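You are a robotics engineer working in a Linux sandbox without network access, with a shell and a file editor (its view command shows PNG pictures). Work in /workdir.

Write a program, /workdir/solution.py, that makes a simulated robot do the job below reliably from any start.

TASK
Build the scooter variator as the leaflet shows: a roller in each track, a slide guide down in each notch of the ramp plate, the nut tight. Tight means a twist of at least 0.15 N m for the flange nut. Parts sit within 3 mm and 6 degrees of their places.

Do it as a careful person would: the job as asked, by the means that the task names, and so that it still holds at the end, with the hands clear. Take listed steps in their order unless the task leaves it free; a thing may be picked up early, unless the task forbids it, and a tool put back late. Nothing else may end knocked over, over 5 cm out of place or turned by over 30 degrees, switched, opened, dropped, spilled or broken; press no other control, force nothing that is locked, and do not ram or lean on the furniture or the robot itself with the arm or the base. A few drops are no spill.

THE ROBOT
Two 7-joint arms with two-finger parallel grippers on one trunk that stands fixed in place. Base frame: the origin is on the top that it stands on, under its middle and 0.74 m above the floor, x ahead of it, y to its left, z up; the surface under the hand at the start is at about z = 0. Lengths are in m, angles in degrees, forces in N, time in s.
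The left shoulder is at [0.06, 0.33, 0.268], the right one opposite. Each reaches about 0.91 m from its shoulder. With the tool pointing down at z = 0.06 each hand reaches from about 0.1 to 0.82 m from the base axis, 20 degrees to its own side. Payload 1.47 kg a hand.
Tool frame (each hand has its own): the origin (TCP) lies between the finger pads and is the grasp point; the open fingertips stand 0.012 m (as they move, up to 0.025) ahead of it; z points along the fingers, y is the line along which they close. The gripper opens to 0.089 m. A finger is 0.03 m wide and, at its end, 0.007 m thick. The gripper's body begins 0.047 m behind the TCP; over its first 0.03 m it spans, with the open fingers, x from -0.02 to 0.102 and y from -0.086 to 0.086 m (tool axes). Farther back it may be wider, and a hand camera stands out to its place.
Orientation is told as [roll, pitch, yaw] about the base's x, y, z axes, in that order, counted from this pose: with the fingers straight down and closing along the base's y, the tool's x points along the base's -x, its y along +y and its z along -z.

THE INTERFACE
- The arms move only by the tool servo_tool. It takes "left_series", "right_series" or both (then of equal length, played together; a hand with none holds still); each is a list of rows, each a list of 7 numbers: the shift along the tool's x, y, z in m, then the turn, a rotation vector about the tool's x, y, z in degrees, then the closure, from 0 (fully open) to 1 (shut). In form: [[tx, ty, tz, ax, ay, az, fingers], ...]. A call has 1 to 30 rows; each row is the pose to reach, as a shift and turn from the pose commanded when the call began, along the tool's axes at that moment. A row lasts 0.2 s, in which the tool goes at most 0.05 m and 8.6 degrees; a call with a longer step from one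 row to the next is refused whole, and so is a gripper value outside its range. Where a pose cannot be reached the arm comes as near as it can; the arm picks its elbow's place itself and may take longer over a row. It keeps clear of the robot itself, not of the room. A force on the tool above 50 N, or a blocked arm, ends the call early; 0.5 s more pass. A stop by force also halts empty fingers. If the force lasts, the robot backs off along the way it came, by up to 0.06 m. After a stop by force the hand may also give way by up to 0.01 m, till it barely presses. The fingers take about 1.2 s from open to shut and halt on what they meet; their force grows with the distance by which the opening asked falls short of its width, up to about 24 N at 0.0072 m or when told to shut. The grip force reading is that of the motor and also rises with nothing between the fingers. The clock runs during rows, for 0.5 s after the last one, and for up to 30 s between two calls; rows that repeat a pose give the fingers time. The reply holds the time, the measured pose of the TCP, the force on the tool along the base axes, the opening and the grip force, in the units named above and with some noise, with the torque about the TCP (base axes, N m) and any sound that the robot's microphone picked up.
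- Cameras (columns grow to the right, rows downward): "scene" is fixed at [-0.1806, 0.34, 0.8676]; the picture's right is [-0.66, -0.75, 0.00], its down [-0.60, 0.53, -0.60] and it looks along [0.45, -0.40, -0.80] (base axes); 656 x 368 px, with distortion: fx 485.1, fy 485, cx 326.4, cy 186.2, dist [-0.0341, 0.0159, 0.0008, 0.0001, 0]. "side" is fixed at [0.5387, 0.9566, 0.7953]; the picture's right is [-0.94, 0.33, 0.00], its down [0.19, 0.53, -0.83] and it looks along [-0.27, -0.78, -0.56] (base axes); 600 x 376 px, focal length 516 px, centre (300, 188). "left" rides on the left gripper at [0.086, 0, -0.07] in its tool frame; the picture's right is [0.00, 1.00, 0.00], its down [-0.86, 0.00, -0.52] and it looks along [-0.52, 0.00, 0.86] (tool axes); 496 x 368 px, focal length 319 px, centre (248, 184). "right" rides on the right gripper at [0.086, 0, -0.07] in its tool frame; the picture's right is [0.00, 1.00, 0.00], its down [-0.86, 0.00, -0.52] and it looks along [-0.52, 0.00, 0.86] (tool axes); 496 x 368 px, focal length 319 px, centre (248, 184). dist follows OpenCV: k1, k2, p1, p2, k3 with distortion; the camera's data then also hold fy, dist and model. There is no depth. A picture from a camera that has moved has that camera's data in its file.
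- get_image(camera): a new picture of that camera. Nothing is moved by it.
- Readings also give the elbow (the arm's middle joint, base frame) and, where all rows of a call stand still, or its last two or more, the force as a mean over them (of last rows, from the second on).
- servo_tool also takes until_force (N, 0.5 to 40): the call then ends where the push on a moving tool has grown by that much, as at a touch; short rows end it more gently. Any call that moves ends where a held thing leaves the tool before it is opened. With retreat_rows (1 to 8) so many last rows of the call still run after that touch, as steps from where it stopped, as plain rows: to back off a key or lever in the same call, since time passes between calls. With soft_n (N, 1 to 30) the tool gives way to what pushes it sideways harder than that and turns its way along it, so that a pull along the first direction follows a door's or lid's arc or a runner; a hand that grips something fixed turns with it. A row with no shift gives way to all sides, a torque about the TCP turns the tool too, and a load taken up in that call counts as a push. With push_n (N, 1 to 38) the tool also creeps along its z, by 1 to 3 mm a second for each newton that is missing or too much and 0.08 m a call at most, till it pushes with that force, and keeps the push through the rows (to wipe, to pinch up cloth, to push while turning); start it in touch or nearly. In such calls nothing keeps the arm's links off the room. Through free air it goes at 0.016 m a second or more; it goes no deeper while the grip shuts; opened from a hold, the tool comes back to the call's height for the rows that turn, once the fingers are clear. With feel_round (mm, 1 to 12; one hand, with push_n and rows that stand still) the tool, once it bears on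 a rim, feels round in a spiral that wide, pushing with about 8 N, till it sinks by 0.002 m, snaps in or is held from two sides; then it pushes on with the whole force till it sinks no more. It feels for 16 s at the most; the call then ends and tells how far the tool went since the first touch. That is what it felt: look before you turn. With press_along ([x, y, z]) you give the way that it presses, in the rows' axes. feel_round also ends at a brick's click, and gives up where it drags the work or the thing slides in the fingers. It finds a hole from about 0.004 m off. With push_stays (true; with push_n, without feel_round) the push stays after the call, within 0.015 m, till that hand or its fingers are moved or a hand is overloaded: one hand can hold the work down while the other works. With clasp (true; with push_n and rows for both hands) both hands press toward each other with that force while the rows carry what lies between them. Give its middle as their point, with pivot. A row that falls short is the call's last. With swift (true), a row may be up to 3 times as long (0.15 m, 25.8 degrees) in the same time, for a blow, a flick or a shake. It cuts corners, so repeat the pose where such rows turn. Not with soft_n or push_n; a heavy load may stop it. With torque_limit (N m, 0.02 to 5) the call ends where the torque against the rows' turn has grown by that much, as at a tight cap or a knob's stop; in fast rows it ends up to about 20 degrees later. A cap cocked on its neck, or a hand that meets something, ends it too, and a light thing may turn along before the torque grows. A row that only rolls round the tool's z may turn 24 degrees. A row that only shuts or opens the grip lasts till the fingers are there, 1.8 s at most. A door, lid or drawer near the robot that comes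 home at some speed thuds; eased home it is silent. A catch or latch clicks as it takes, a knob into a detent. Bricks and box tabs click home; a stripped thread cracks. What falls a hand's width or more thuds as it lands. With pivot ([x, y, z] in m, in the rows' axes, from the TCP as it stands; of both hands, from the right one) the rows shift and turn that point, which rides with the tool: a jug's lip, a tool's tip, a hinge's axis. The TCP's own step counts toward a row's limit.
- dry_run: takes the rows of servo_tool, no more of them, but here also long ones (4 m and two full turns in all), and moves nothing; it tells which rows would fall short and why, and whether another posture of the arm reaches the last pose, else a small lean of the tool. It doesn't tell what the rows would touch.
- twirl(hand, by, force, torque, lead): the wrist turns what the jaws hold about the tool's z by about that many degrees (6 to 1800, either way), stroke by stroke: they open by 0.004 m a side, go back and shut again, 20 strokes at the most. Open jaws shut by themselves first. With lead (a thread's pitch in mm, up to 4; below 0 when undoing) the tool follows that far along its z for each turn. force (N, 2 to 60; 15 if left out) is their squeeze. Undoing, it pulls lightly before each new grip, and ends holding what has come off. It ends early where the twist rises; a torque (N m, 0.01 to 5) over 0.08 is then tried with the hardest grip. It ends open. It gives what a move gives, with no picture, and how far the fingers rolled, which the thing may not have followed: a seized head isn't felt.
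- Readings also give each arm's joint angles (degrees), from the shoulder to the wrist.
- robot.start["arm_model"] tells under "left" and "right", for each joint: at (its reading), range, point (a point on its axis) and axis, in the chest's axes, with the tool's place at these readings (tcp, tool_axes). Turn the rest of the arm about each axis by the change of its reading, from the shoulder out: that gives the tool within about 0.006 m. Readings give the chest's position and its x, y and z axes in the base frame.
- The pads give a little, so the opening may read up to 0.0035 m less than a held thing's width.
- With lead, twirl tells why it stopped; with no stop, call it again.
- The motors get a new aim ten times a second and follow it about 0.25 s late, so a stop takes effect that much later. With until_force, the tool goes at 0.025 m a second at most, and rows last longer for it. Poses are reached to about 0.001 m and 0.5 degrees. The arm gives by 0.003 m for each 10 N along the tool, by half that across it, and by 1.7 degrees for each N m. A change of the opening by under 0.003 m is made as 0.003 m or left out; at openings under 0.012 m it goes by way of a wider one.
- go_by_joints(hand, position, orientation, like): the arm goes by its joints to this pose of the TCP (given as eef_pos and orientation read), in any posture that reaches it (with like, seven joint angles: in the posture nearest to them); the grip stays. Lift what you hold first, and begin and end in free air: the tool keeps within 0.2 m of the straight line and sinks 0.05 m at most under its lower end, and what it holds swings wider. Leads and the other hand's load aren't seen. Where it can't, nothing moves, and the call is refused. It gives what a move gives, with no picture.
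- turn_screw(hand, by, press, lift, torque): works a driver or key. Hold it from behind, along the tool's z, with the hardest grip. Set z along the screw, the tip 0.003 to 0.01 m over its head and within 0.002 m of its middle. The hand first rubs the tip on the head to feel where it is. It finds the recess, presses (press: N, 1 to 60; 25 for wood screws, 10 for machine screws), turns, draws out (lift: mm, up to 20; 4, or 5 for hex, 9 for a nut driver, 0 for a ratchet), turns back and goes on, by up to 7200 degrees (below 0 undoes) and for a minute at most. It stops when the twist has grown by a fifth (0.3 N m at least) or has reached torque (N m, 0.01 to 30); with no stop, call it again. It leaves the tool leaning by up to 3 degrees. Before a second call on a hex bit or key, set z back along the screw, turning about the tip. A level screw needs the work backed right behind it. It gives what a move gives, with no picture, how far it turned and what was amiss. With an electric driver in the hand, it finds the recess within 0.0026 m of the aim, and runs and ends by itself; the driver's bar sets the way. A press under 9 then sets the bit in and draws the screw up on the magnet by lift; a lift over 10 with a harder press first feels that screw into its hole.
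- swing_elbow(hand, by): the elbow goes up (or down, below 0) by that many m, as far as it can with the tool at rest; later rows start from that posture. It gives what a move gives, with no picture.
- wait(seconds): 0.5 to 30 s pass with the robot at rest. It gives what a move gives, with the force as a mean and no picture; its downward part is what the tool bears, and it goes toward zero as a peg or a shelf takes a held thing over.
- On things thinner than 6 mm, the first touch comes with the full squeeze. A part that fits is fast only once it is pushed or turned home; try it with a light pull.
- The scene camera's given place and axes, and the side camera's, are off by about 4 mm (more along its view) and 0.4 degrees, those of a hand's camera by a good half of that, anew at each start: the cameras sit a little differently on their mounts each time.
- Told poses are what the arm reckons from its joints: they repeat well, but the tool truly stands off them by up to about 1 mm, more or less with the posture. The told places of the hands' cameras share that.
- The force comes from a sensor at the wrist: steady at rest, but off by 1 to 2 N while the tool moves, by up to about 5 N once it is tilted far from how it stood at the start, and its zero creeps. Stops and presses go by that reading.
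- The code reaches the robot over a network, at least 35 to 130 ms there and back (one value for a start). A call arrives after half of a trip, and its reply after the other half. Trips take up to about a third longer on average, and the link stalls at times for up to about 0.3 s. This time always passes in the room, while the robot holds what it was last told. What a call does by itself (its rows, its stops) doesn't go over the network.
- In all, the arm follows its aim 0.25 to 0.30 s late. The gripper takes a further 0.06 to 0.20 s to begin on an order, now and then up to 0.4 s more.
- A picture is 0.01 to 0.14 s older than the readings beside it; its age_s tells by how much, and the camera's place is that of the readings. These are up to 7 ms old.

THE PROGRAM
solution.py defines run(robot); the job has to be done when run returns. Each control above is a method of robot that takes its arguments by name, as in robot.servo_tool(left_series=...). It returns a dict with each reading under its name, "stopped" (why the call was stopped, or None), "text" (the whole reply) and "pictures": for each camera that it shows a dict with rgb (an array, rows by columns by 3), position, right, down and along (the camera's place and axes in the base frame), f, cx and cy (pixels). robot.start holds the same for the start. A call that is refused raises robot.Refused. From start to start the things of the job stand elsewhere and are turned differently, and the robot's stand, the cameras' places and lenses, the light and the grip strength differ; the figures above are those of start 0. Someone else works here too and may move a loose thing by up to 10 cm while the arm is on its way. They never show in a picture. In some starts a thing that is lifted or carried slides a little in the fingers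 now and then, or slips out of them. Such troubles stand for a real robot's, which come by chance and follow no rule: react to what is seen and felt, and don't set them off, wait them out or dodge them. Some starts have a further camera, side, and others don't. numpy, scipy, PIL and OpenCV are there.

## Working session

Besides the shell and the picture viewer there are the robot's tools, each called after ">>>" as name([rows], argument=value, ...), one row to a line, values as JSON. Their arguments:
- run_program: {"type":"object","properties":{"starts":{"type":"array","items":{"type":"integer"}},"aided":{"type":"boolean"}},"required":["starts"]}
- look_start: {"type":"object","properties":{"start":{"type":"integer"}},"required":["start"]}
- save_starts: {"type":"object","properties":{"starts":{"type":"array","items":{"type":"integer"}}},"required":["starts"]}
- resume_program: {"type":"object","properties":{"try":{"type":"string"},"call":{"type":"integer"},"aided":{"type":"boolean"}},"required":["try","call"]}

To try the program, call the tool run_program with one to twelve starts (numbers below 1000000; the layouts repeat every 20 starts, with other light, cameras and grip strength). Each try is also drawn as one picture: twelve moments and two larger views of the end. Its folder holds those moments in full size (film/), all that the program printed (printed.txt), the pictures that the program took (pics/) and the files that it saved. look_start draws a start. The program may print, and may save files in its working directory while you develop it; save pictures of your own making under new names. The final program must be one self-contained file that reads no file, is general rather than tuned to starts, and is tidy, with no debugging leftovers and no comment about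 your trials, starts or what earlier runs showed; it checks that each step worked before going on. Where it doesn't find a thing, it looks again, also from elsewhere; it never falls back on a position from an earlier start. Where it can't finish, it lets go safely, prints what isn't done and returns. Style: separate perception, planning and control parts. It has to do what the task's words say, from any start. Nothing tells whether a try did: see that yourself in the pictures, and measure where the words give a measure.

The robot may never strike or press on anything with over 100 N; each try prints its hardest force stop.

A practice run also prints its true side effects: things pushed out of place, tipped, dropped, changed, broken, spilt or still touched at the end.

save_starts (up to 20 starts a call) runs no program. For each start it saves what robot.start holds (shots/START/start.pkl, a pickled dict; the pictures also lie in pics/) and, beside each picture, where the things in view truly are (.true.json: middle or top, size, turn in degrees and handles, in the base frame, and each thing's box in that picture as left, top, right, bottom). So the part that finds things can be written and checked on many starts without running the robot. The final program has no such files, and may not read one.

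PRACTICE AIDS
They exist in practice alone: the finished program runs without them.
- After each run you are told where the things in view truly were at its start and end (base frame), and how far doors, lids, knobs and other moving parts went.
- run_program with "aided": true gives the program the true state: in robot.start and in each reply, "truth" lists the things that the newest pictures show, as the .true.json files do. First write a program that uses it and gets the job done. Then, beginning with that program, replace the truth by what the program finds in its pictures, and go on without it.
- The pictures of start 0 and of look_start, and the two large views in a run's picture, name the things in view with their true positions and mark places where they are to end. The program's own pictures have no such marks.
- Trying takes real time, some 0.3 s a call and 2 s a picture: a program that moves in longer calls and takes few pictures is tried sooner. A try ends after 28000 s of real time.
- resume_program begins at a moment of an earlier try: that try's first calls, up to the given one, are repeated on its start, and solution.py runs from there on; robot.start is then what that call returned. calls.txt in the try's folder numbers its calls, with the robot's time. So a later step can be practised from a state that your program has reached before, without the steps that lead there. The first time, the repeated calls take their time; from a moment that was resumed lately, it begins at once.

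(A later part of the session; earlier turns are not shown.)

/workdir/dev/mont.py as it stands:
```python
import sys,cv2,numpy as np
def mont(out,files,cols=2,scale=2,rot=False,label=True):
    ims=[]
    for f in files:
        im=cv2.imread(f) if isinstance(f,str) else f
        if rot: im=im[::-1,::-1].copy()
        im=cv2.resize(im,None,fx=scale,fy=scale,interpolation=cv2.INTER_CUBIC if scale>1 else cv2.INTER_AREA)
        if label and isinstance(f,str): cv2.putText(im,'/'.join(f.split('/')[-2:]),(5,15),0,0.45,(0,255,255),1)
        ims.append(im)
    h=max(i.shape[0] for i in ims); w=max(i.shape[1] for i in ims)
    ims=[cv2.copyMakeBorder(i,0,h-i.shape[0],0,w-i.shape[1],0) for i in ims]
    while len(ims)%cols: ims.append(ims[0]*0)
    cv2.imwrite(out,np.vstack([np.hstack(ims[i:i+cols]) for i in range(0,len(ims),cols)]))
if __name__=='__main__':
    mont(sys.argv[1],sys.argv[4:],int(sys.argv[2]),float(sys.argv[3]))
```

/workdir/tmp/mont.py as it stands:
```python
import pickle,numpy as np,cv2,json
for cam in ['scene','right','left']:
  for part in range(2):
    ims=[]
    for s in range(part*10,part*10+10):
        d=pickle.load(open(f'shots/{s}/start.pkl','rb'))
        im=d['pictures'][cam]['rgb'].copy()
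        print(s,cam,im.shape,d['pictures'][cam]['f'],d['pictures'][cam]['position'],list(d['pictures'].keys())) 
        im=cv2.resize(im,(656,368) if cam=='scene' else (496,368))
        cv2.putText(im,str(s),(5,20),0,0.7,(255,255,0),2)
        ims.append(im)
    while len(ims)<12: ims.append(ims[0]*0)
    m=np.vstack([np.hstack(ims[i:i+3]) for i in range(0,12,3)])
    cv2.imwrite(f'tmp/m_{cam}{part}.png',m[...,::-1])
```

```bash
cd /workdir; d=$(ls -d runs/* | tail -1); sed 's/ J \[[^]]*\]//' $d/printed.txt | cut -c1-250
```

```text
t 150.8 right cmd [ 0.257 -0.235  0.13 ] at [0.257, -0.2351, 0.1298] [-0.4, 0.0, -8.0] F [-0.5, 0.1, -0.5] T [-0.02, -0.06, 0.0] w 0.0292 0.0  
t 152.2 right cmd [ 0.257 -0.235  0.06 ] at [0.257, -0.2351, 0.0599] [0.0, 0.0, -8.0] F [-0.6, -0.1, -0.4] T [0.01, -0.09, -0.01] w 0.0292 0.1  
[([0.179, -0.27, 0.007], 79.0, 0)]
t 153.3 right cmd [ 0.257 -0.235  0.13 ] at [0.2566, -0.2357, 0.1296] [0.1, -0.2, -8.0] F [-0.4, 0.2, -0.6] T [-0.03, -0.06, 0.0] w 0.0292 0.2  
t 157.1 right cmd [ 0.25 -0.25  0.13] at [0.25, -0.25, 0.13] [0.1, -0.2, -131.1] F [-0.2, 0.0, -0.5] T [0.0, -0.03, 0.01] w 0.0292 0.0  
t 163.9 right cmd [ 0.179 -0.27   0.03 ] at [0.1968, -0.2694, 0.1318] [-0.2, 1.2, -132.1] F [-0.4, 0.3, -0.3] T [-0.01, -0.06, 0.0] w 0.0404 0.1 STOP stopped in row 2 (right hand): the arm was blocked (forearm on something outside); the commanded pos
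t 165.7 right cmd [ 0.1968 -0.2694  0.1318] at [0.1964, -0.2666, 0.1326] [-0.6, 1.6, -131.8] F [-0.5, 0.0, -0.5] T [0.0, -0.06, 0.0] w 0.0 18.0  
t 167.6 right cmd [ 0.179 -0.27   0.13 ] at [0.1953, -0.2671, 0.1315] [-0.4, 1.4, -132.0] F [-0.7, 0.0, -0.2] T [0.03, -0.09, 0.0] w 0.0 17.6 STOP stopped in row 1 (right hand): the arm was blocked (forearm on something outside); the commanded pose i
t 169.2 right cmd [ 0.305 -0.01   0.115] at [0.2001, -0.263, 0.1345] [-0.9, 2.6, -133.0] F [-0.7, 0.1, -0.4] T [0.0, -0.1, 0.0] w 0.0 17.2 STOP stopped in row 2 (right hand): the arm was blocked (forearm on something outside); the commanded pose is n
t 170.5 right cmd [ 0.2211 -0.2124  0.1236] at [0.2017, -0.2604, 0.1356] [-1.2, 3.1, -133.5] F [-0.7, -0.1, -0.5] T [0.03, -0.1, 0.0] w 0.0 17.9 STOP stopped in row 3 (right hand): the arm was blocked (forearm on something outside); the commanded pos
t 172.4 right cmd [ 0.2017 -0.2604  0.1356] at [0.2018, -0.2604, 0.1356] [-1.2, 3.1, -133.5] F [-0.7, -0.1, -0.6] T [0.03, -0.1, 0.0] w 0.0328 0.1  
t 173.3 right cmd [ 0.305 -0.01   0.13 ] at [0.2039, -0.258, 0.1361] [-1.5, 3.6, -133.9] F [-0.5, -0.1, -0.3] T [0.01, -0.07, -0.01] w 0.0328 0.1 STOP stopped in row 2 (right hand): the arm was blocked (forearm on something outside); the commanded po
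[([0.179, -0.27, 0.007], 79.0, 0)]
t 178.4 right cmd [ 0.3017 -0.1172  0.034 ] at [0.3014, -0.1174, 0.0338] [-1.8, 3.7, -134.0] F [-0.7, -0.1, -0.3] T [0.03, -0.1, -0.01] w 0.028 0.0  
t 180.0 right cmd [ 0.3017 -0.1172  0.034 ] at [0.3014, -0.1172, 0.0349] [-1.7, 3.7, -134.0] F [-0.8, -0.1, -0.3] T [0.02, -0.11, -0.01] w 0.016 23.8  
t 181.7 right cmd [ 0.3017 -0.1172  0.13  ] at [0.3007, -0.1172, 0.1305] [-1.7, 3.7, -134.0] F [-0.6, 0.1, -0.5] T [-0.01, -0.08, -0.01] w 0.016 23.6  
t 187.0 right cmd [ 0.2635 -0.01    0.102 ] at [0.2634, -0.0103, 0.1027] [0.1, 0.0, -0.2] F [-0.7, -0.1, -0.5] T [0.02, -0.09, 0.0] w 0.016 23.2  
t 190.1 right cmd [ 0.2635 -0.01    0.082 ] at [0.2636, -0.0104, 0.0823] [0.1, 0.0, -0.2] F [-0.4, -0.1, -0.2] T [0.02, -0.05, 0.0] w 0.016 24.1  
t 191.6 right cmd [ 0.2635 -0.01    0.082 ] at [0.2636, -0.0104, 0.0823] [0.1, 0.0, -0.2] F [-0.5, 0.0, -0.2] T [0.0, -0.06, 0.0] w 0.0212 0.0  
t 192.8 right cmd [ 0.2635 -0.01    0.13  ] at [0.2628, -0.0102, 0.1306] [0.2, 0.0, -0.1] F [-0.4, -0.1, -0.5] T [0.02, -0.06, -0.01] w 0.0212 0.1  
[([0.27, -0.01, 0.052], -172.0, 55), ([0.379, 0.148, 0.009], 114.0, 0), ([0.387, 0.188, 0.009], 148.0, 0)]
t 197.0 right cmd [ 0.3  -0.3   0.25] at [0.2924, -0.2141, 0.2195] [0.9, -0.4, -0.2] F [-0.5, -0.1, -0.5] T [0.02, -0.07, 0.0] w 0.0212 0.0 STOP stopped in row 8 (right hand): the arm was blocked (forearm on something outside); the commanded pose is 
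t 203.3 left cmd [0.379 0.148 0.034] at [0.3798, 0.147, 0.0332] [0.0, 0.0, 114.1] F [0.4, 0.5, -0.1] T [-0.08, 0.07, 0.02] w 0.028 0.0  
t 205.0 left cmd [0.379 0.148 0.034] at [0.3797, 0.147, 0.0332] [0.0, 0.0, 114.1] F [0.3, 0.5, -0.1] T [-0.08, 0.06, 0.03] w 0.016 24.4  
t 206.7 left cmd [0.379 0.148 0.13 ] at [0.3796, 0.1467, 0.1298] [0.0, 0.0, 114.1] F [0.3, -0.2, -0.5] T [0.02, 0.06, 0.02] w 0.016 23.9  
t 209.9 left cmd [0.3258 0.0259 0.102 ] at [0.3268, 0.0246, 0.1013] [0.1, -0.1, 60.3] F [0.1, 0.2, -0.1] T [-0.04, 0.01, 0.02] w 0.016 24.4  
t 213.0 left cmd [0.3258 0.0259 0.082 ] at [0.3257, 0.0249, 0.0815] [0.3, -0.1, 60.2] F [-3.2, 0.4, 2.4] T [-0.02, 0.13, 0.03] w 0.016 24.2  
t 214.9 left cmd [0.3258 0.0259 0.082 ] at [0.3256, 0.025, 0.0815] [0.1, -0.1, 60.3] F [0.5, 0.1, -0.4] T [-0.01, 0.08, 0.03] w 0.0212 0.1  
t 216.2 left cmd [0.3258 0.0259 0.13  ] at [0.3266, 0.0242, 0.13] [0.0, -0.1, 60.3] F [0.6, 0.0, -0.4] T [-0.01, 0.11, 0.02] w 0.0212 0.0  
[([0.27, -0.01, 0.052], -172.0, 55), ([0.326, 0.026, 0.053], 60.0, 0), ([0.387, 0.188, 0.009], 148.0, 0)]
t 222.1 left cmd [0.387 0.188 0.034] at [0.3875, 0.1867, 0.0333] [0.1, 0.1, -32.0] F [0.4, 0.3, -0.7] T [-0.05, 0.07, 0.03] w 0.0284 0.0  
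t 224.0 left cmd [0.387 0.188 0.034] at [0.3874, 0.1867, 0.0332] [0.1, 0.1, -32.0] F [0.3, 0.3, -0.8] T [-0.05, 0.06, 0.03] w 0.016 23.5  
t 225.8 left cmd [0.387 0.188 0.13 ] at [0.3877, 0.1867, 0.1298] [0.1, 0.0, -31.9] F [0.3, 0.2, -0.5] T [-0.03, 0.05, 0.03] w 0.016 23.6  
t 231.5 left cmd [ 0.3258 -0.0459  0.102 ] at [0.3267, -0.0469, 0.1007] [-0.1, -0.2, 119.9] F [0.0, 0.4, -0.4] T [-0.07, 0.02, 0.02] w 0.016 23.9  
t 234.6 left cmd [ 0.3258 -0.0459  0.082 ] at [0.3263, -0.0462, 0.0816] [0.0, -0.4, 119.9] F [-2.0, 2.3, 2.5] T [-0.04, 0.13, 0.01] w 0.016 24.1  
t 236.1 left cmd [ 0.3258 -0.0459  0.082 ] at [0.3275, -0.0465, 0.0813] [-0.1, 0.2, 119.9] F [0.4, 2.0, 2.2] T [-0.1, 0.08, 0.02] w 0.0212 0.2  
t 237.3 left cmd [ 0.3258 -0.0459  0.13  ] at [0.3266, -0.0465, 0.1288] [-0.2, 0.1, 119.9] F [0.0, 0.2, -0.1] T [-0.02, 0.02, 0.03] w 0.0212 0.0  
[([0.27, -0.01, 0.052], -172.0, 55), ([0.326, 0.026, 0.053], 60.0, 0), ([0.326, -0.046, 0.053], -60.0, 0)]
t 240.5 left cmd [0.3  0.3  0.25] at [0.3004, 0.2994, 0.2486] [-0.2, -0.1, 30.2] F [0.2, 0.2, -0.7] T [-0.03, 0.05, 0.02] w 0.0212 0.0  
t 245.3 right cmd [ 0.4325 -0.025   0.028 ] at [0.4321, -0.0251, 0.0279] [0.0, 0.0, -1.2] F [-0.1, -0.4, -0.4] T [0.07, 0.0, -0.01] w 0.0312 0.1  
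t 247.1 right cmd [ 0.4325 -0.025   0.028 ] at [0.432, -0.0251, 0.0278] [0.0, 0.0, -1.2] F [0.1, -0.3, -0.3] T [0.06, 0.02, -0.01] w 0.0188 24.4  
t 249.0 right cmd [ 0.4325 -0.025   0.13  ] at [0.4325, -0.0254, 0.1298] [0.0, 0.0, -1.1] F [-0.1, -0.1, -0.5] T [0.01, -0.01, -0.01] w 0.0188 23.9  
t 252.7 right cmd [ 0.305 -0.01   0.11 ] at [0.3048, -0.0103, 0.11] [0.2, 0.0, -59.8] F [-0.2, -0.3, -0.4] T [0.04, -0.03, 0.0] w 0.0188 24.4  
t 255.7 right cmd [ 0.305 -0.01   0.094] at [0.3049, -0.0094, 0.0995] [0.2, 0.0, -59.8] F [-0.4, 0.9, -0.3] T [0.06, -0.01, -0.01] w 0.0188 23.9 STOP stopped in row 12 (right hand): the force on the tool changed by as much as was asked; the commanded
[([0.305, -0.01, 0.077], -90.0, 0)]
```

```bash
cd /workdir; d=runs/006_start0; grep -E "^t (157|163|165|178|187|192|197)" $d/printed.txt | sed 's/F \[.*J \[/J [/' | cut -c1-330; ls $d/film; python3 dev/mont.py tmp/a.png 3 1 $(ls $d/film/* | sed -n '2p;3p;4p;6p;9p;12p')
```

```text
t 157.1 right cmd [ 0.25 -0.25  0.13] at [0.25, -0.25, 0.13] [0.1, -0.2, -131.1] J [8.6, -54.8, 16.9, 173.6, 15.5, 61.1, -38.1]  
t 163.9 right cmd [ 0.179 -0.27   0.03 ] at [0.1968, -0.2694, 0.1318] [-0.2, 1.2, -132.1] J [42.7, -84.6, -23.6, 180.9, -23.3, 82.7, -4.8] STOP stopped in row 2 (right hand): the arm was blocked (forearm on something outside); the commanded pose is now the measured one
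t 165.7 right cmd [ 0.1968 -0.2694  0.1318] at [0.1964, -0.2666, 0.1326] [-0.6, 1.6, -131.8] J [44.8, -85.8, -25.7, 180.8, -25.1, 83.5, -3.2]  
t 178.4 right cmd [ 0.3017 -0.1172  0.034 ] at [0.3014, -0.1174, 0.0338] [-1.8, 3.7, -134.0] J [73.8, -5.1, -34.5, 162.3, -2.2, 18.4, -4.7]  
t 187.0 right cmd [ 0.2635 -0.01    0.102 ] at [0.2634, -0.0103, 0.1027] [0.1, 0.0, -0.2] J [109.5, -8.6, -52.5, 145.7, -10.5, 40.0, -114.4]  
t 192.8 right cmd [ 0.2635 -0.01    0.13  ] at [0.2628, -0.0102, 0.1306] [0.2, 0.0, -0.1] J [106.7, -13.7, -49.0, 143.9, -14.3, 45.9, -111.3]  
t 197.0 right cmd [ 0.3  -0.3   0.25] at [0.2924, -0.2141, 0.2195] [0.9, -0.4, -0.2] J [73.9, -57.4, -37.7, 153.0, -31.4, 78.8, -122.2] STOP stopped in row 8 (right hand): the arm was blocked (forearm on something outside); the commanded pose is now the measured one
00_145s.png
01_152s.png
02_172s.png
03_173s.png
04_186s.png
05_193s.png
06_215s.png
07_216s.png
08_230s.png
09_237s.png
10_256s.png
11_256s.png
```

View /workdir/tmp/a.png

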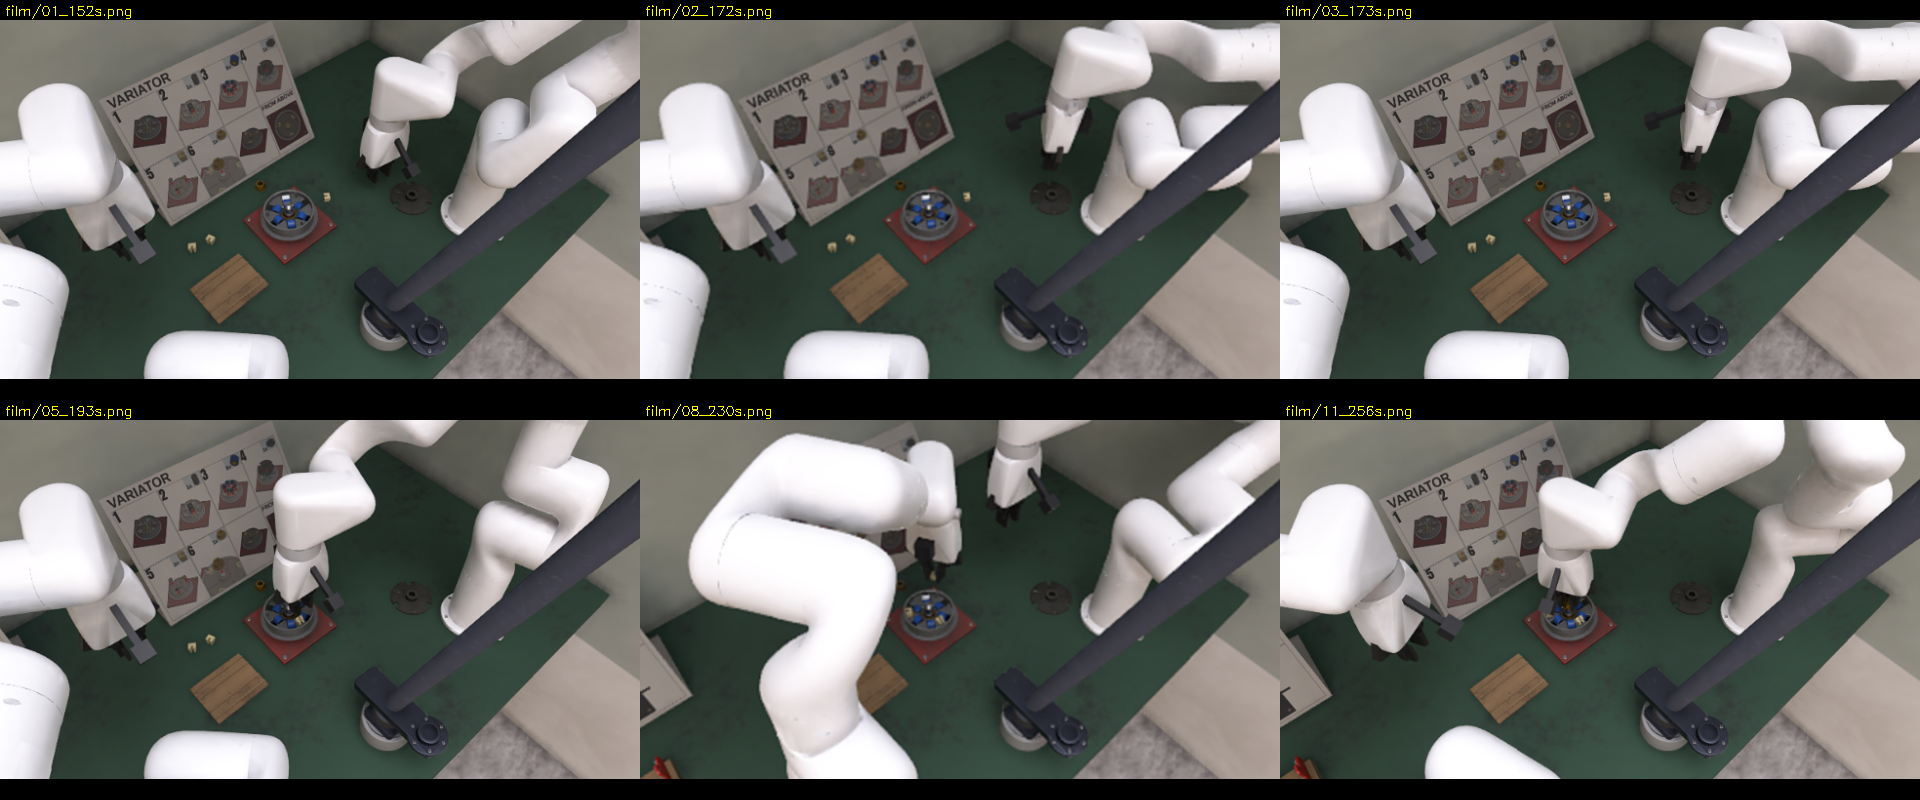

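```bash
cd /workdir; ls; ls dev tmp runs; cat dev/lib0.py; cat dev/e3.py; cat dev/e4.py
```

```text
dev
pics
runs
shots
solution.py
start0
tmp
dev:
e1.py
e2.py
e3.py
e4.py
fitgeo.py
geo.py
lib0.py
mont.py

runs:
002_start0
003_start0
004_start0
005_start0
006_start0

tmp:
a.png
a2.png
b.png
c.png
m_left0.png
m_left1.png
m_right0.png
m_right1.png
m_scene0.png
m_scene1.png
mont.py
t1.py
t2.py
t3.py
import numpy as np, cv2, pickle
from scipy.spatial.transform import Rotation as Rot
R0=np.diag([-1.,1.,-1.])
def rpy(r,p,y): return Rot.from_euler('xyz',[r,p,y],degrees=True).as_matrix()@R0
class Arm:
    def __init__(s,robot,hand):
        s.r=robot; s.h=hand; s.last=robot.start
        s.p=np.array(robot.start[hand+'_eef_pos'],float); s.R=rpy(*robot.start[hand+'_orientation']); s.g=max(0,1-robot.start[hand+'_gripper_width']/0.089)
        if s.g<0.01: s.g=0
    def meas(s):
        return np.array(s.last[s.h+'_eef_pos']),rpy(*s.last[s.h+'_orientation'])
    def sync(s): s.p,s.R=s.meas()
    def move(s,p=None,R=None,g=None,step=0.04,ang=8,hold=0,quiet=False,**kw):
        p=s.p if p is None else np.array(p,float); R=s.R if R is None else R; g=s.g if g is None else g
        while True:
            d=s.R.T@(p-s.p); w=Rot.from_matrix(s.R.T@R).as_rotvec(degrees=True)
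            n=max(1,int(np.ceil(max(np.linalg.norm(d)/step,np.linalg.norm(w)/ang)-1e-9)))
            m=min(n,30-hold)
            rows=[[*map(float,d*(i+1)/n),*map(float,w*(i+1)/n),float(g)] for i in range(m)]
            rows+= [rows[-1]]*hold
            s.last=o=s.r.servo_tool(**{s.h+'_series':rows},**kw)
            s.p=s.p+s.R@d*m/n; s.R=s.R@Rot.from_rotvec(w*m/n,degrees=True).as_matrix(); s.g=g
            if not quiet: s.show(o)
            if o['stopped']: s.sync(); return o
            if m==n: return o
    def show(s,o):
        h=s.h
        print('t',o['t'],h,'cmd',s.p.round(4),'at',o[h+'_eef_pos'],o[h+'_orientation'],'F',o[h+'_wrist_force'],'T',o[h+'_torque'],'w',o[h+'_gripper_width'],o[h+'_grip_force'],'J',o[h+'_joint angles'],'STOP' if o['stopped'] else '',o['stopped'] or '')
    def snap(s,name,cam=None):
        o=s.r.get_image(camera=cam or s.h); P=o['pictures'][cam or s.h]
        pickle.dump((P,{k:v for k,v in o.items() if k!='pictures'}),open(name+'.pkl','wb'))
        cv2.imwrite(name+'.png',P['rgb'][...,::-1]); return P
    def view(s,target,dist,pitch=0,yaw=0,roll=0):
        R=rpy(roll,pitch,yaw); al=R@np.array([-0.518,0,0.8554])
        c=np.array(target)-al*dist
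        return s.move(c-R@np.array([0.086,0,-0.07]),R,hold=2)
def tip(w):
    y=0.035465-(0.089-w)/2
    return 0.012+np.sqrt(0.055**2-y*y)-0.042039
def clo(w): return 1-w/0.089
def goto(A,p,yaw,**kw):
    # long way round in yaw
    while abs(yaw-A.yaw)>170:
        A.yaw+=np.sign(yaw-A.yaw)*100; A.move(A.p,rpy(0,0,A.yaw),quiet=True)
    A.yaw=yaw; return A.move(p,rpy(0,0,yaw),**kw)
def pick(A,xy,ztip,yaw,w,name):
    goto(A,[*xy,0.13],yaw,g=clo(w+0.012),quiet=True)
    A.move([*xy,ztip+0.025+0.03],hold=1,quiet=True); A.snap(name+'_pre')
    A.move([*xy,ztip+0.025],step=0.01,hold=1)
    A.move(g=1.0,hold=2); A.snap(name+'_grip')
    A.move([*xy,0.13],step=0.02)
def place(A,xy,ztip,yaw,w,name,above=0.02,F=8):
    goto(A,[*xy,0.14],yaw,quiet=True)
    A.move([*xy,ztip+0.025+above],hold=2); A.snap(name+'_over')
    A.move([*xy,ztip+0.025],step=0.002,until_force=F,hold=2)
    A.snap(name+'_in')
    A.move(g=clo(w+0.005),hold=2)
    A.move([*xy,0.13],step=0.02); A.snap(name+'_done')
def run(robot):
    L=Arm(robot,'left'); R=Arm(robot,'right'); L.yaw=R.yaw=0
    C=np.array([0.305,-0.010])
    L.move([0.3,0.4,0.3])
    pick(R,[0.141,0.016],0.032,-90,0.024,'sleeve')
    place(R,C,0.046,-90,0.024,'sleeve',above=0.07)
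    goto(R,[0.3,-0.3,0.25],0)
    rollers=[[0.235,0.136],[0.233,0.18],[0.232,0.224],[0.292,0.138],[0.291,0.182],[0.289,0.226]]
    for i,xy in enumerate(rollers):
        a=30+60*i; u=np.array([np.cos(np.radians(a)),np.sin(np.radians(a))])
        yaw=a if a<200 else a-180; sgn=1 if a<200 else -1
        pick(L,np.array(xy)+sgn*0.003*np.array([1,0.035]),0.018,2,0.015,f'roller{i}')
        place(L,C+u*0.031,0.046,yaw,0.015,f'roller{i}')
    goto(L,[0.3,0.3,0.25],0)
    pick(R,[0.257,-0.235],0.005,-8,0.026,'plate')
    # notch at 82 -> rib at 60
    place(R,C,0.0545,-30,0.026,'plate',above=0.035)
    goto(R,[0.3,-0.3,0.25],0)
    print(R.snap('x','side') is None, robot.get_image(camera='scene')['truth'])
def tip(w):
    y=0.035465-(0.089-w)/2
    return 0.012+np.sqrt(0.055**2-y*y)-0.042039
def clo(w): return 1-w/0.089
def goto(A,p,yaw,**kw):
    # long way round in yaw
    while abs(yaw-A.yaw)>170:
        A.yaw+=np.sign(yaw-A.yaw)*100; A.move(A.p,rpy(0,0,A.yaw),quiet=True)
    A.yaw=yaw; return A.move(p,rpy(0,0,yaw),**kw)
def pick(A,xy,ztip,yaw,w,name):
    goto(A,[*xy,0.13],yaw,g=clo(w+0.012),quiet=True)
    A.move([*xy,ztip+0.025+0.03],hold=1,quiet=True); A.snap(name+'_pre')
    A.move([*xy,ztip+0.025],step=0.01,hold=1)
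    A.move(g=1.0,hold=2); A.snap(name+'_grip')
    A.move([*xy,0.13],step=0.02)
def place(A,xy,ztip,yaw,w,name,above=0.02,F=8):
    goto(A,[*xy,0.14],yaw,quiet=True)
    A.move([*xy,ztip+0.025+above],hold=2); A.snap(name+'_over')
    A.move([*xy,ztip+0.025],step=0.002,until_force=F,hold=2)
    A.snap(name+'_in')
    A.move(g=clo(w+0.005),hold=2)
    A.move([*xy,0.13],step=0.02); A.snap(name+'_done')

def truth(robot,name):
    t=[t for t in robot.get_image(camera='scene')['truth'] if t['name']==name]
    print([(x['centre'],x['yaw'],x['tilt']) for x in t]); return t
def run(robot):
    L=Arm(robot,'left'); R=Arm(robot,'right'); L.yaw=R.yaw=0
    C=np.array([0.305,-0.010])
    goto(R,[0.257,-0.235,0.13],-8); R.move([0.257,-0.235,0.06],hold=2)
    t=truth(robot,'ramp plate')[0]
    R.move([0.257,-0.235,0.13])
    goto(R,[0.25,-0.25,0.13],t['yaw']-210)
    pick(R,t['centre'][:2],0.005,t['yaw']-210,0.028,'plate')
    place(R,C,0.055,60-210,0.028,'plate',above=0.035)
    truth(robot,'ramp plate')
    pick(R,[0.3017,-0.1172],0.009,58-180,0.016,'guide0')
    place(R,C+0.0415*np.array([-1,0]),0.057,0,0.016,'guide0')
    truth(robot,'slide guide')
    goto(R,[0.3,-0.3,0.25],0)
    pick(L,[0.379,0.148],0.009,114,0.016,'guide1')
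    place(L,C+0.0415*np.array([0.5,0.866]),0.057,60,0.016,'guide1')
    truth(robot,'slide guide')
    pick(L,[0.387,0.188],0.009,-32,0.016,'guide2')
    place(L,C+0.0415*np.array([0.5,-0.866]),0.057,120,0.016,'guide2')
    truth(robot,'slide guide')
    goto(L,[0.3,0.3,0.25],30)
    pick(R,[0.4325,-0.025],0.003,-1,0.019,'nut')
    goto(R,[*C,0.14],-60,quiet=True)
    R.move([*C,0.003+0.025+0.077+0.005],hold=2); R.snap('nut_over')
    R.move([*C,0.003+0.025+0.066],step=0.001,until_force=4,hold=2); R.snap('nut_on')
    truth(robot,'flange nut')
```

```bash
cd /workdir; cat dev/geo.py; cat dev/fitgeo.py; cat tmp/t2.py; cat tmp/t3.py; cat dev/mont.py
```

```text
import numpy as np, cv2, pickle
from scipy.spatial.transform import Rotation as Rot
from scipy.optimize import least_squares
from scipy.ndimage import map_coordinates
def load(f): return pickle.load(open(f,'rb'))[0]
def camRT(P,corr=np.zeros(6)):
    R=np.array([P['right'],P['down'],P['along']]).T
    u,_,v=np.linalg.svd(R); R=u@v
    return R@Rot.from_rotvec(corr[3:6]).as_matrix(), np.array(P['position'])+R@corr[:3]
def proj(P,X,corr=np.zeros(6),off=0):
    R,c=camRT(P,corr); q=(X-c)@R
    return q[...,:2]/q[...,2:]*P['f']+[P['cx']+off,P['cy']+off]
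def ray(P,uv,corr=np.zeros(6),off=0):
    R,c=camRT(P,corr); d=R@np.array([(uv[0]-P['cx']-off)/P['f'],(uv[1]-P['cy']-off)/P['f'],1]); return c,d/np.linalg.norm(d)
def tri(obs,corr=np.zeros(6),off=0):
    A=np.zeros((3,3));b=np.zeros(3)
    for P,uv in obs:
        c,d=ray(P,uv,corr,off); M=np.eye(3)-np.outer(d,d); A+=M;b+=M@c
    X=np.linalg.solve(A,b); return X,[np.linalg.norm(proj(P,X,corr,off)-uv).round(2) for P,uv in obs]
from geo import *
def circle(r,z,n=72,c=(0,0)):
    a=np.arange(n)*2*np.pi/n
    return np.c_[c[0]+r*np.cos(a),c[1]+r*np.sin(a),np.full(n,z)],np.c_[-np.sin(a),np.cos(a),np.zeros(n)]
def line(a,b,n):
    a=np.array(a,float);b=np.array(b,float);t=(np.arange(n)+.5)/n
    return a+t[:,None]*(b-a),np.tile((b-a)/np.linalg.norm(b-a),(n,1))
def rz(a): return Rot.from_euler('z',a,degrees=True).as_matrix()
def turned(e,a): return e[0]@rz(a).T,e[1]@rz(a).T
def cat(es): return np.vstack([e[0] for e in es]),np.vstack([e[1] for e in es])
def search(img,uv,n,k):
    s=np.arange(-k-1,k+1.01,0.5)
    t=np.c_[-n[:,1],n[:,0]]
    pr=0
    for o in (-1,0,1):
        q=uv[:,None]+s[None,:,None]*n[:,None]+o*t[:,None]
        pr=pr+np.stack([map_coordinates(img[...,c],[q[...,1],q[...,0]],order=1,mode='nearest') for c in range(3)],-1)/3
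    g=np.linalg.norm(pr[:,2:]-pr[:,:-2],axis=-1); s=s[1:-1]
    pk=(g[:,1:-1]>=g[:,:-2])&(g[:,1:-1]>g[:,2:])
    sc=np.where(pk,g[:,1:-1]*np.exp(-0.5*(s[1:-1]/k)**2),0)
    i=sc.argmax(1)+1; r=np.arange(len(uv))
    a,b,c=g[r,i-1],g[r,i],g[r,i+1]
    d=s[i]+0.25*np.clip((a-c)/np.minimum(a-2*b+c,-1e-6),-1,1)
    return d,sc.max(1)
def fit(views,model,par,free,visible,ks=(4,3,2,1.5,1.5),corr=None,freecorr=True,off=0):
    corr=np.zeros(6) if corr is None else corr.copy()
    for k in ks:
        X,T=model(par); obs=[]
        for P in views:
            R,c=camRT(P,corr); uv=proj(P,X,corr,off); t=proj(P,X+T*1e-4,corr,off)-uv; t/=np.linalg.norm(t,axis=1)[:,None]+1e-12; n=np.c_[t[:,1],-t[:,0]]
            ok=visible(par,X,c)&(uv[:,0]>4)&(uv[:,0]<492)&(uv[:,1]>4)&(uv[:,1]<364)&~((uv[:,1]>236)&(abs(uv[:,0]-248)>110))
            d,g=search(P['rgb'].astype(np.float32),uv[ok],n[ok],k); m=g>6
            obs.append((P,np.where(ok)[0][m],(uv[ok]+d[:,None]*n[ok])[m],n[ok][m]))
        def res(x):
            p=dict(par); p.update({f:par[f]+v for f,v in zip(free,x[6:])}); X,_=model(p); cc=corr+x[:6]*freecorr
            return np.concatenate([((proj(P,X[i],cc,off)-uv)*n).sum(1) for P,i,uv,n in obs]+[x[6:]*10,x[:6]*10])
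        s=least_squares(res,np.zeros(6+len(free)),loss='cauchy',f_scale=0.4,x_scale=1e-3)
        corr=corr+s.x[:6]*freecorr; par=dict(par); par.update({f:par[f]+v for f,v in zip(free,s.x[6:])})
    print('med res',np.median(abs(s.fun)),len(s.fun))
    return par,corr
def overlay(P,X,ok,corr,scale=3,off=0):
    im=cv2.resize(P['rgb'][...,::-1],None,fx=scale,fy=scale,interpolation=cv2.INTER_CUBIC)
    for u in (proj(P,X[ok],corr,off)+0.5)*scale-0.5: cv2.circle(im,tuple((u*16).astype(int)),20,(0,0,255),-1,cv2.LINE_AA,4)
    return im
import sys; sys.path.insert(0,'dev')
from fitgeo import *
d='runs/003_start0/'; d2='runs/002_start0/'
V=[load(d+f'p_{a}.pkl') for a in range(0,211,30)]+[load(d+'plow.pkl'),load(d+'f_open.pkl')]+[load(d2+n+'.pkl') for n in ['top0','top1','obl0']]
par=dict(x=0.305,y=-0.0102,yaw=0.,hb=0.073,zb=0.0075,rf=0.061,zf=0.026,ro=0.0535,ri=0.050,zr=0.0572,rbo=0.0165,rbi=0.0125,zbu=0.042,rs=0.006,zs=0.0753,tw=0.0085,zw=0.0438,rk=0.030,zk=0.029,rr=0.0425,wr=0.0012,zrib=0.0572,zroot=0.028)
def model(p):
    es=[]
    h=p['hb']
    for a in range(0,360,90): es.append(turned(line([h,-h,p['zb']],[h,h,p['zb']],30),a))
    es+=[circle(p['rf'],p['zf']),circle(p['ro'],p['zr']),circle(p['ri'],p['zr']),circle(p['rbo'],p['zbu'],36),circle(p['rbi'],p['zbu'],36),circle(p['rs'],p['zs'],24),circle(p['ro'],p['zroot'])]
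    for a in range(30,390,60):
        for s in (1,-1): es.append(turned(line([0.021,s*p['tw'],p['zw']],[0.046,s*p['tw'],p['zw']],10),a))
        es.append(turned(line([p['rk'],-0.007,p['zk']],[p['rk'],0.007,p['zk']],7),a))
    for a in (180,60,300):
        for s in (1,-1): es.append(turned(line([p['rr'],s*p['wr'],p['zrib']],[0.049,s*p['wr'],p['zrib']],5),a))
        es.append(turned(line([p['rr'],-0.001,p['zrib']],[p['rr'],0.001,p['zrib']],2),a))
        for s in (1,-1): es.append(turned(line([p['rr'],s*p['wr'],p['zw']+.002],[p['rr'],s*p['wr'],p['zrib']],5),a))
    X,T=turned(cat(es),np.degrees(p['yaw'])); return X+[p['x'],p['y'],0],T
def inside(p,Q):
    Q=(Q-[p['x'],p['y'],0])@rz(np.degrees(p['yaw'])); r=np.hypot(Q[...,0],Q[...,1]); z=Q[...,2]; e=0.0002
    a=np.arctan2(Q[...,1],Q[...,0]); t=r*np.sin((a%(np.pi/3))-np.pi/6)
    b=(a%(2*np.pi/3))-np.pi/3
    return ((r<p['rf']-e)&(z<p['zf']-e)&(z>0.02))|((r<p['ro']-e)&(r>p['ri']+e)&(z<p['zr']-e))|((r<p['rbo']-e)&(r>p['rbi']+e)&(z<p['zbu']-e))|((r<0.0075)&(z<0.062))|((r<p['rs']-e)&(z<p['zs']-e))|((abs(t)>p['tw']+e)&(r<p['ri'])&(r>0.017)&(z<p['zw']-e))|((abs(r*np.sin(b))<p['wr']-e)&(r>p['rr']+e)&(r<p['ri'])&(z<p['zrib']-e))
def visible(p,X,c):
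    d=c-X; d/=np.linalg.norm(d,axis=1)[:,None]
    return ~inside(p,X[:,None]+d[:,None]*np.arange(0.0005,0.12,0.0006)[None,:,None]).any(1)
for off in (-0.5,0):
  p2,corr=fit(V,model,par,list(par),visible,corr=np.array([0.0007,0.0016,0.0034,0.0013,-0.0004,0.0004]),off=off)
  print(off,{k:round(float(v)*1000,2) for k,v in p2.items()},corr.round(5))
X,_=model(p2)
ims=[overlay(V[i],X,visible(p2,X,camRT(V[i],corr)[1]),corr)[60:1000,250:1250] for i in (0,6,8,11)]
cv2.imwrite('tmp/a.png',np.vstack([np.hstack(ims[:2]),np.hstack(ims[2:])]))
import sys; sys.path.insert(0,'dev')
from fitgeo import *
corr=np.array([0.00022,0.00106,0.00141,-0.00008,0.00126,-0.00254])
d='runs/003_start0/'; d2='runs/002_start0/'
def pose(p,e):
    X,T=turned(e,np.degrees(p['yaw'])); return X+[p['x'],p['y'],0],T
def local(p,Q): return (Q-[p['x'],p['y'],0])@rz(np.degrees(p['yaw']))
def mkvis(inside):
    def visible(p,X,c):
        d=c-X; d/=np.linalg.norm(d,axis=1)[:,None]
        return ~inside(p,local(p,X[:,None]+d[:,None]*np.arange(0.0003,0.06,0.0003)[None,:,None])).any(1)
    return visible
e=0.00015
ims=[]
def go(name,V,model,par,inside,fixed=(),ks=(4,3,2,1.5,1.5)):
    vis=mkvis(inside)
    p,_=fit(V,model,par,[k for k in par if k not in fixed],vis,corr=corr,freecorr=False,off=-0.5,ks=ks)
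    print(name,{k:round(float(v)*1000,2) for k,v in p.items()})
    X,_=model(p)
    for P in V[:3]:
        uv=proj(P,X,corr); c=uv.mean(0); h=np.ptp(uv,axis=0).max()/2+8; s=int(round(240/h))
        im=overlay(P,X,vis(p,X,camRT(P,corr)[1]),corr,scale=s,off=-0.5); im=cv2.copyMakeBorder(im,300,300,300,300,0); c=(c*s).astype(int)+300
        ims.append(im[c[1]-245:c[1]+245,c[0]-245:c[0]+245])
# plate
def plate(p):
    X,T=circle(p['R'],p['t'],120); a=np.degrees(np.arctan2(X[:,1],X[:,0]))%120; m=(a>9)&(a<111); es=[(X[m],T[m])]
    for a in (0,120,240):
        for s in (1,-1): es.append(turned(line([p['rn'],s*p['wn'],p['t']],[0.047,s*p['wn'],p['t']],6),a))
        es.append(turned(line([p['rn'],-0.006,p['t']],[p['rn'],0.006,p['t']],8),a))
    es+=[circle(p['rh'],p['h'],36),circle(p['ri'],p['h'],30),circle(p['rh'],p['t'],36)]
    return pose(p,cat(es))
def pin(p,Q):
    r=np.hypot(Q[...,0],Q[...,1]); return (r<p['rh']-e)&(r>p['ri']+e)&(Q[...,2]<p['h']-e)
go('plate',[load(d2+'plate0.pkl'),load(d2+'plate1.pkl'),load('runs/005_start0/plate_pre.pkl')][:2],plate,dict(x=.257,y=-.235,yaw=np.radians(82),R=.0485,t=.002,rn=.0374,wn=.0062,rh=.0135,h=.014,ri=.0075),pin)
def nut(p):
    es=[circle(p['R'],p['t'],36),circle(p['ri'],p['h'],24)]
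    k=p['af']*np.tan(np.pi/6)
    for a in range(0,360,60):
        es+=[turned(line([p['af'],-k,z],[p['af'],k,z],6),a) for z in (p['h'],p['t'])]+[turned(line([p['af'],k,p['t']],[p['af'],k,p['h']],4),a)]
    return pose(p,cat(es))
def nin(p,Q):
    r=np.hypot(Q[...,0],Q[...,1]); a=np.arctan2(Q[...,1],Q[...,0]); return (r*np.cos((a+np.pi/6)%(np.pi/3)-np.pi/6)<p['af']-e)&(r>p['ri']+e)&(Q[...,2]<p['h']-e)
go('nut',[load(d+'n0.pkl'),load(d+'p_0.pkl'),load(d+'plow.pkl'),load(d+'p_30.pkl')],nut,dict(x=.433,y=-.025,yaw=np.radians(-31),R=.0135,t=.002,af=.0095,h=.012,ri=.006),nin)
def sleeve(p): return pose(p,cat([circle(p['R'],p['h'],36),circle(p['ri'],p['hi'],30),circle(p['R'],0.0005,36)]))
def sin_(p,Q):
    r=np.hypot(Q[...,0],Q[...,1]); return (r<p['R']-e)&(r>p['ri']+e)&(Q[...,2]<p['h']-e)
go('sleeve',[load(d+'s0.pkl'),load(d+'s1.pkl'),load('runs/004_start0/sleeve_pre.pkl')],sleeve,dict(x=.141,y=.016,yaw=0.,R=.012,h=.041,hi=.041,ri=.0078),sin_,fixed=['yaw'])
def guide(p):
    f,b,w,s,h,m,fw,fb=[p[k] for k in 'f b w s h m fw fb'.split()]; b=-f; sb=p['sb']
    U=[(b,-w),(f,-w),(f,-s),(sb,-s),(sb,s),(f,s),(f,w),(b,w)]; es=[]
    for i in range(8):
        a,c=U[i],U[(i+1)%8]; n=max(2,int(np.hypot(a[0]-c[0],a[1]-c[1])/0.0012))
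        es+=[line([*a,h],[*c,h],n),line([*a,m],[*a,h],6)]
        if i in (0,6,7): es.append(line([*a,m],[*c,m],n))
    for x,y in [(fb,fw),(fb,-fw),(f,fw),(f,-fw),(f,s),(f,-s)]: es.append(line([x,y,0.002],[x,y,m],5))
    return pose(p,cat(es))
def gin(p,Q):
    x,y,z=Q[...,0],abs(Q[...,1]),Q[...,2]
    return (((abs(x)<p['f']-e)&(y<p['w']-e)&(z>p['m']+e)&(z<p['h']-e))|((x>p['fb']+e)&(x<p['f']-e)&(y<p['fw']-e)&(z<p['m']+2*e)))&~((x>p['sb']-e)&(y<p['s']+e))
go('guide',[load(d+'g_0.pkl'),load(d+'g_1.pkl'),load('runs/005_start0/guide_pre.pkl'),load(d+'g_2.pkl')],guide,dict(x=.302,y=-.117,yaw=np.radians(58),f=.0064,b=0,w=.008,s=.0023,h=.017,m=.0083,fw=.0056,fb=-.0043,sb=0.0001),gin,fixed=['b'],ks=(2,2,1.5,1.5))
while len(ims)%4: ims.append(ims[0]*0)
cv2.imwrite('tmp/a.png',np.vstack([np.hstack(ims[i:i+4]) for i in range(0,len(ims),4)]))
import sys,cv2,numpy as np
def mont(out,files,cols=2,scale=2,rot=False,label=True):
    ims=[]
    for f in files:
        im=cv2.imread(f) if isinstance(f,str) else f
        if rot: im=im[::-1,::-1].copy()
        im=cv2.resize(im,None,fx=scale,fy=scale,interpolation=cv2.INTER_CUBIC if scale>1 else cv2.INTER_AREA)
        if label and isinstance(f,str): cv2.putText(im,'/'.join(f.split('/')[-2:]),(5,15),0,0.45,(0,255,255),1)
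        ims.append(im)
    h=max(i.shape[0] for i in ims); w=max(i.shape[1] for i in ims)
    ims=[cv2.copyMakeBorder(i,0,h-i.shape[0],0,w-i.shape[1],0) for i in ims]
    while len(ims)%cols: ims.append(ims[0]*0)
    cv2.imwrite(out,np.vstack([np.hstack(ims[i:i+cols]) for i in range(0,len(ims),cols)]))
if __name__=='__main__':
    mont(sys.argv[1],sys.argv[4:],int(sys.argv[2]),float(sys.argv[3]))
```

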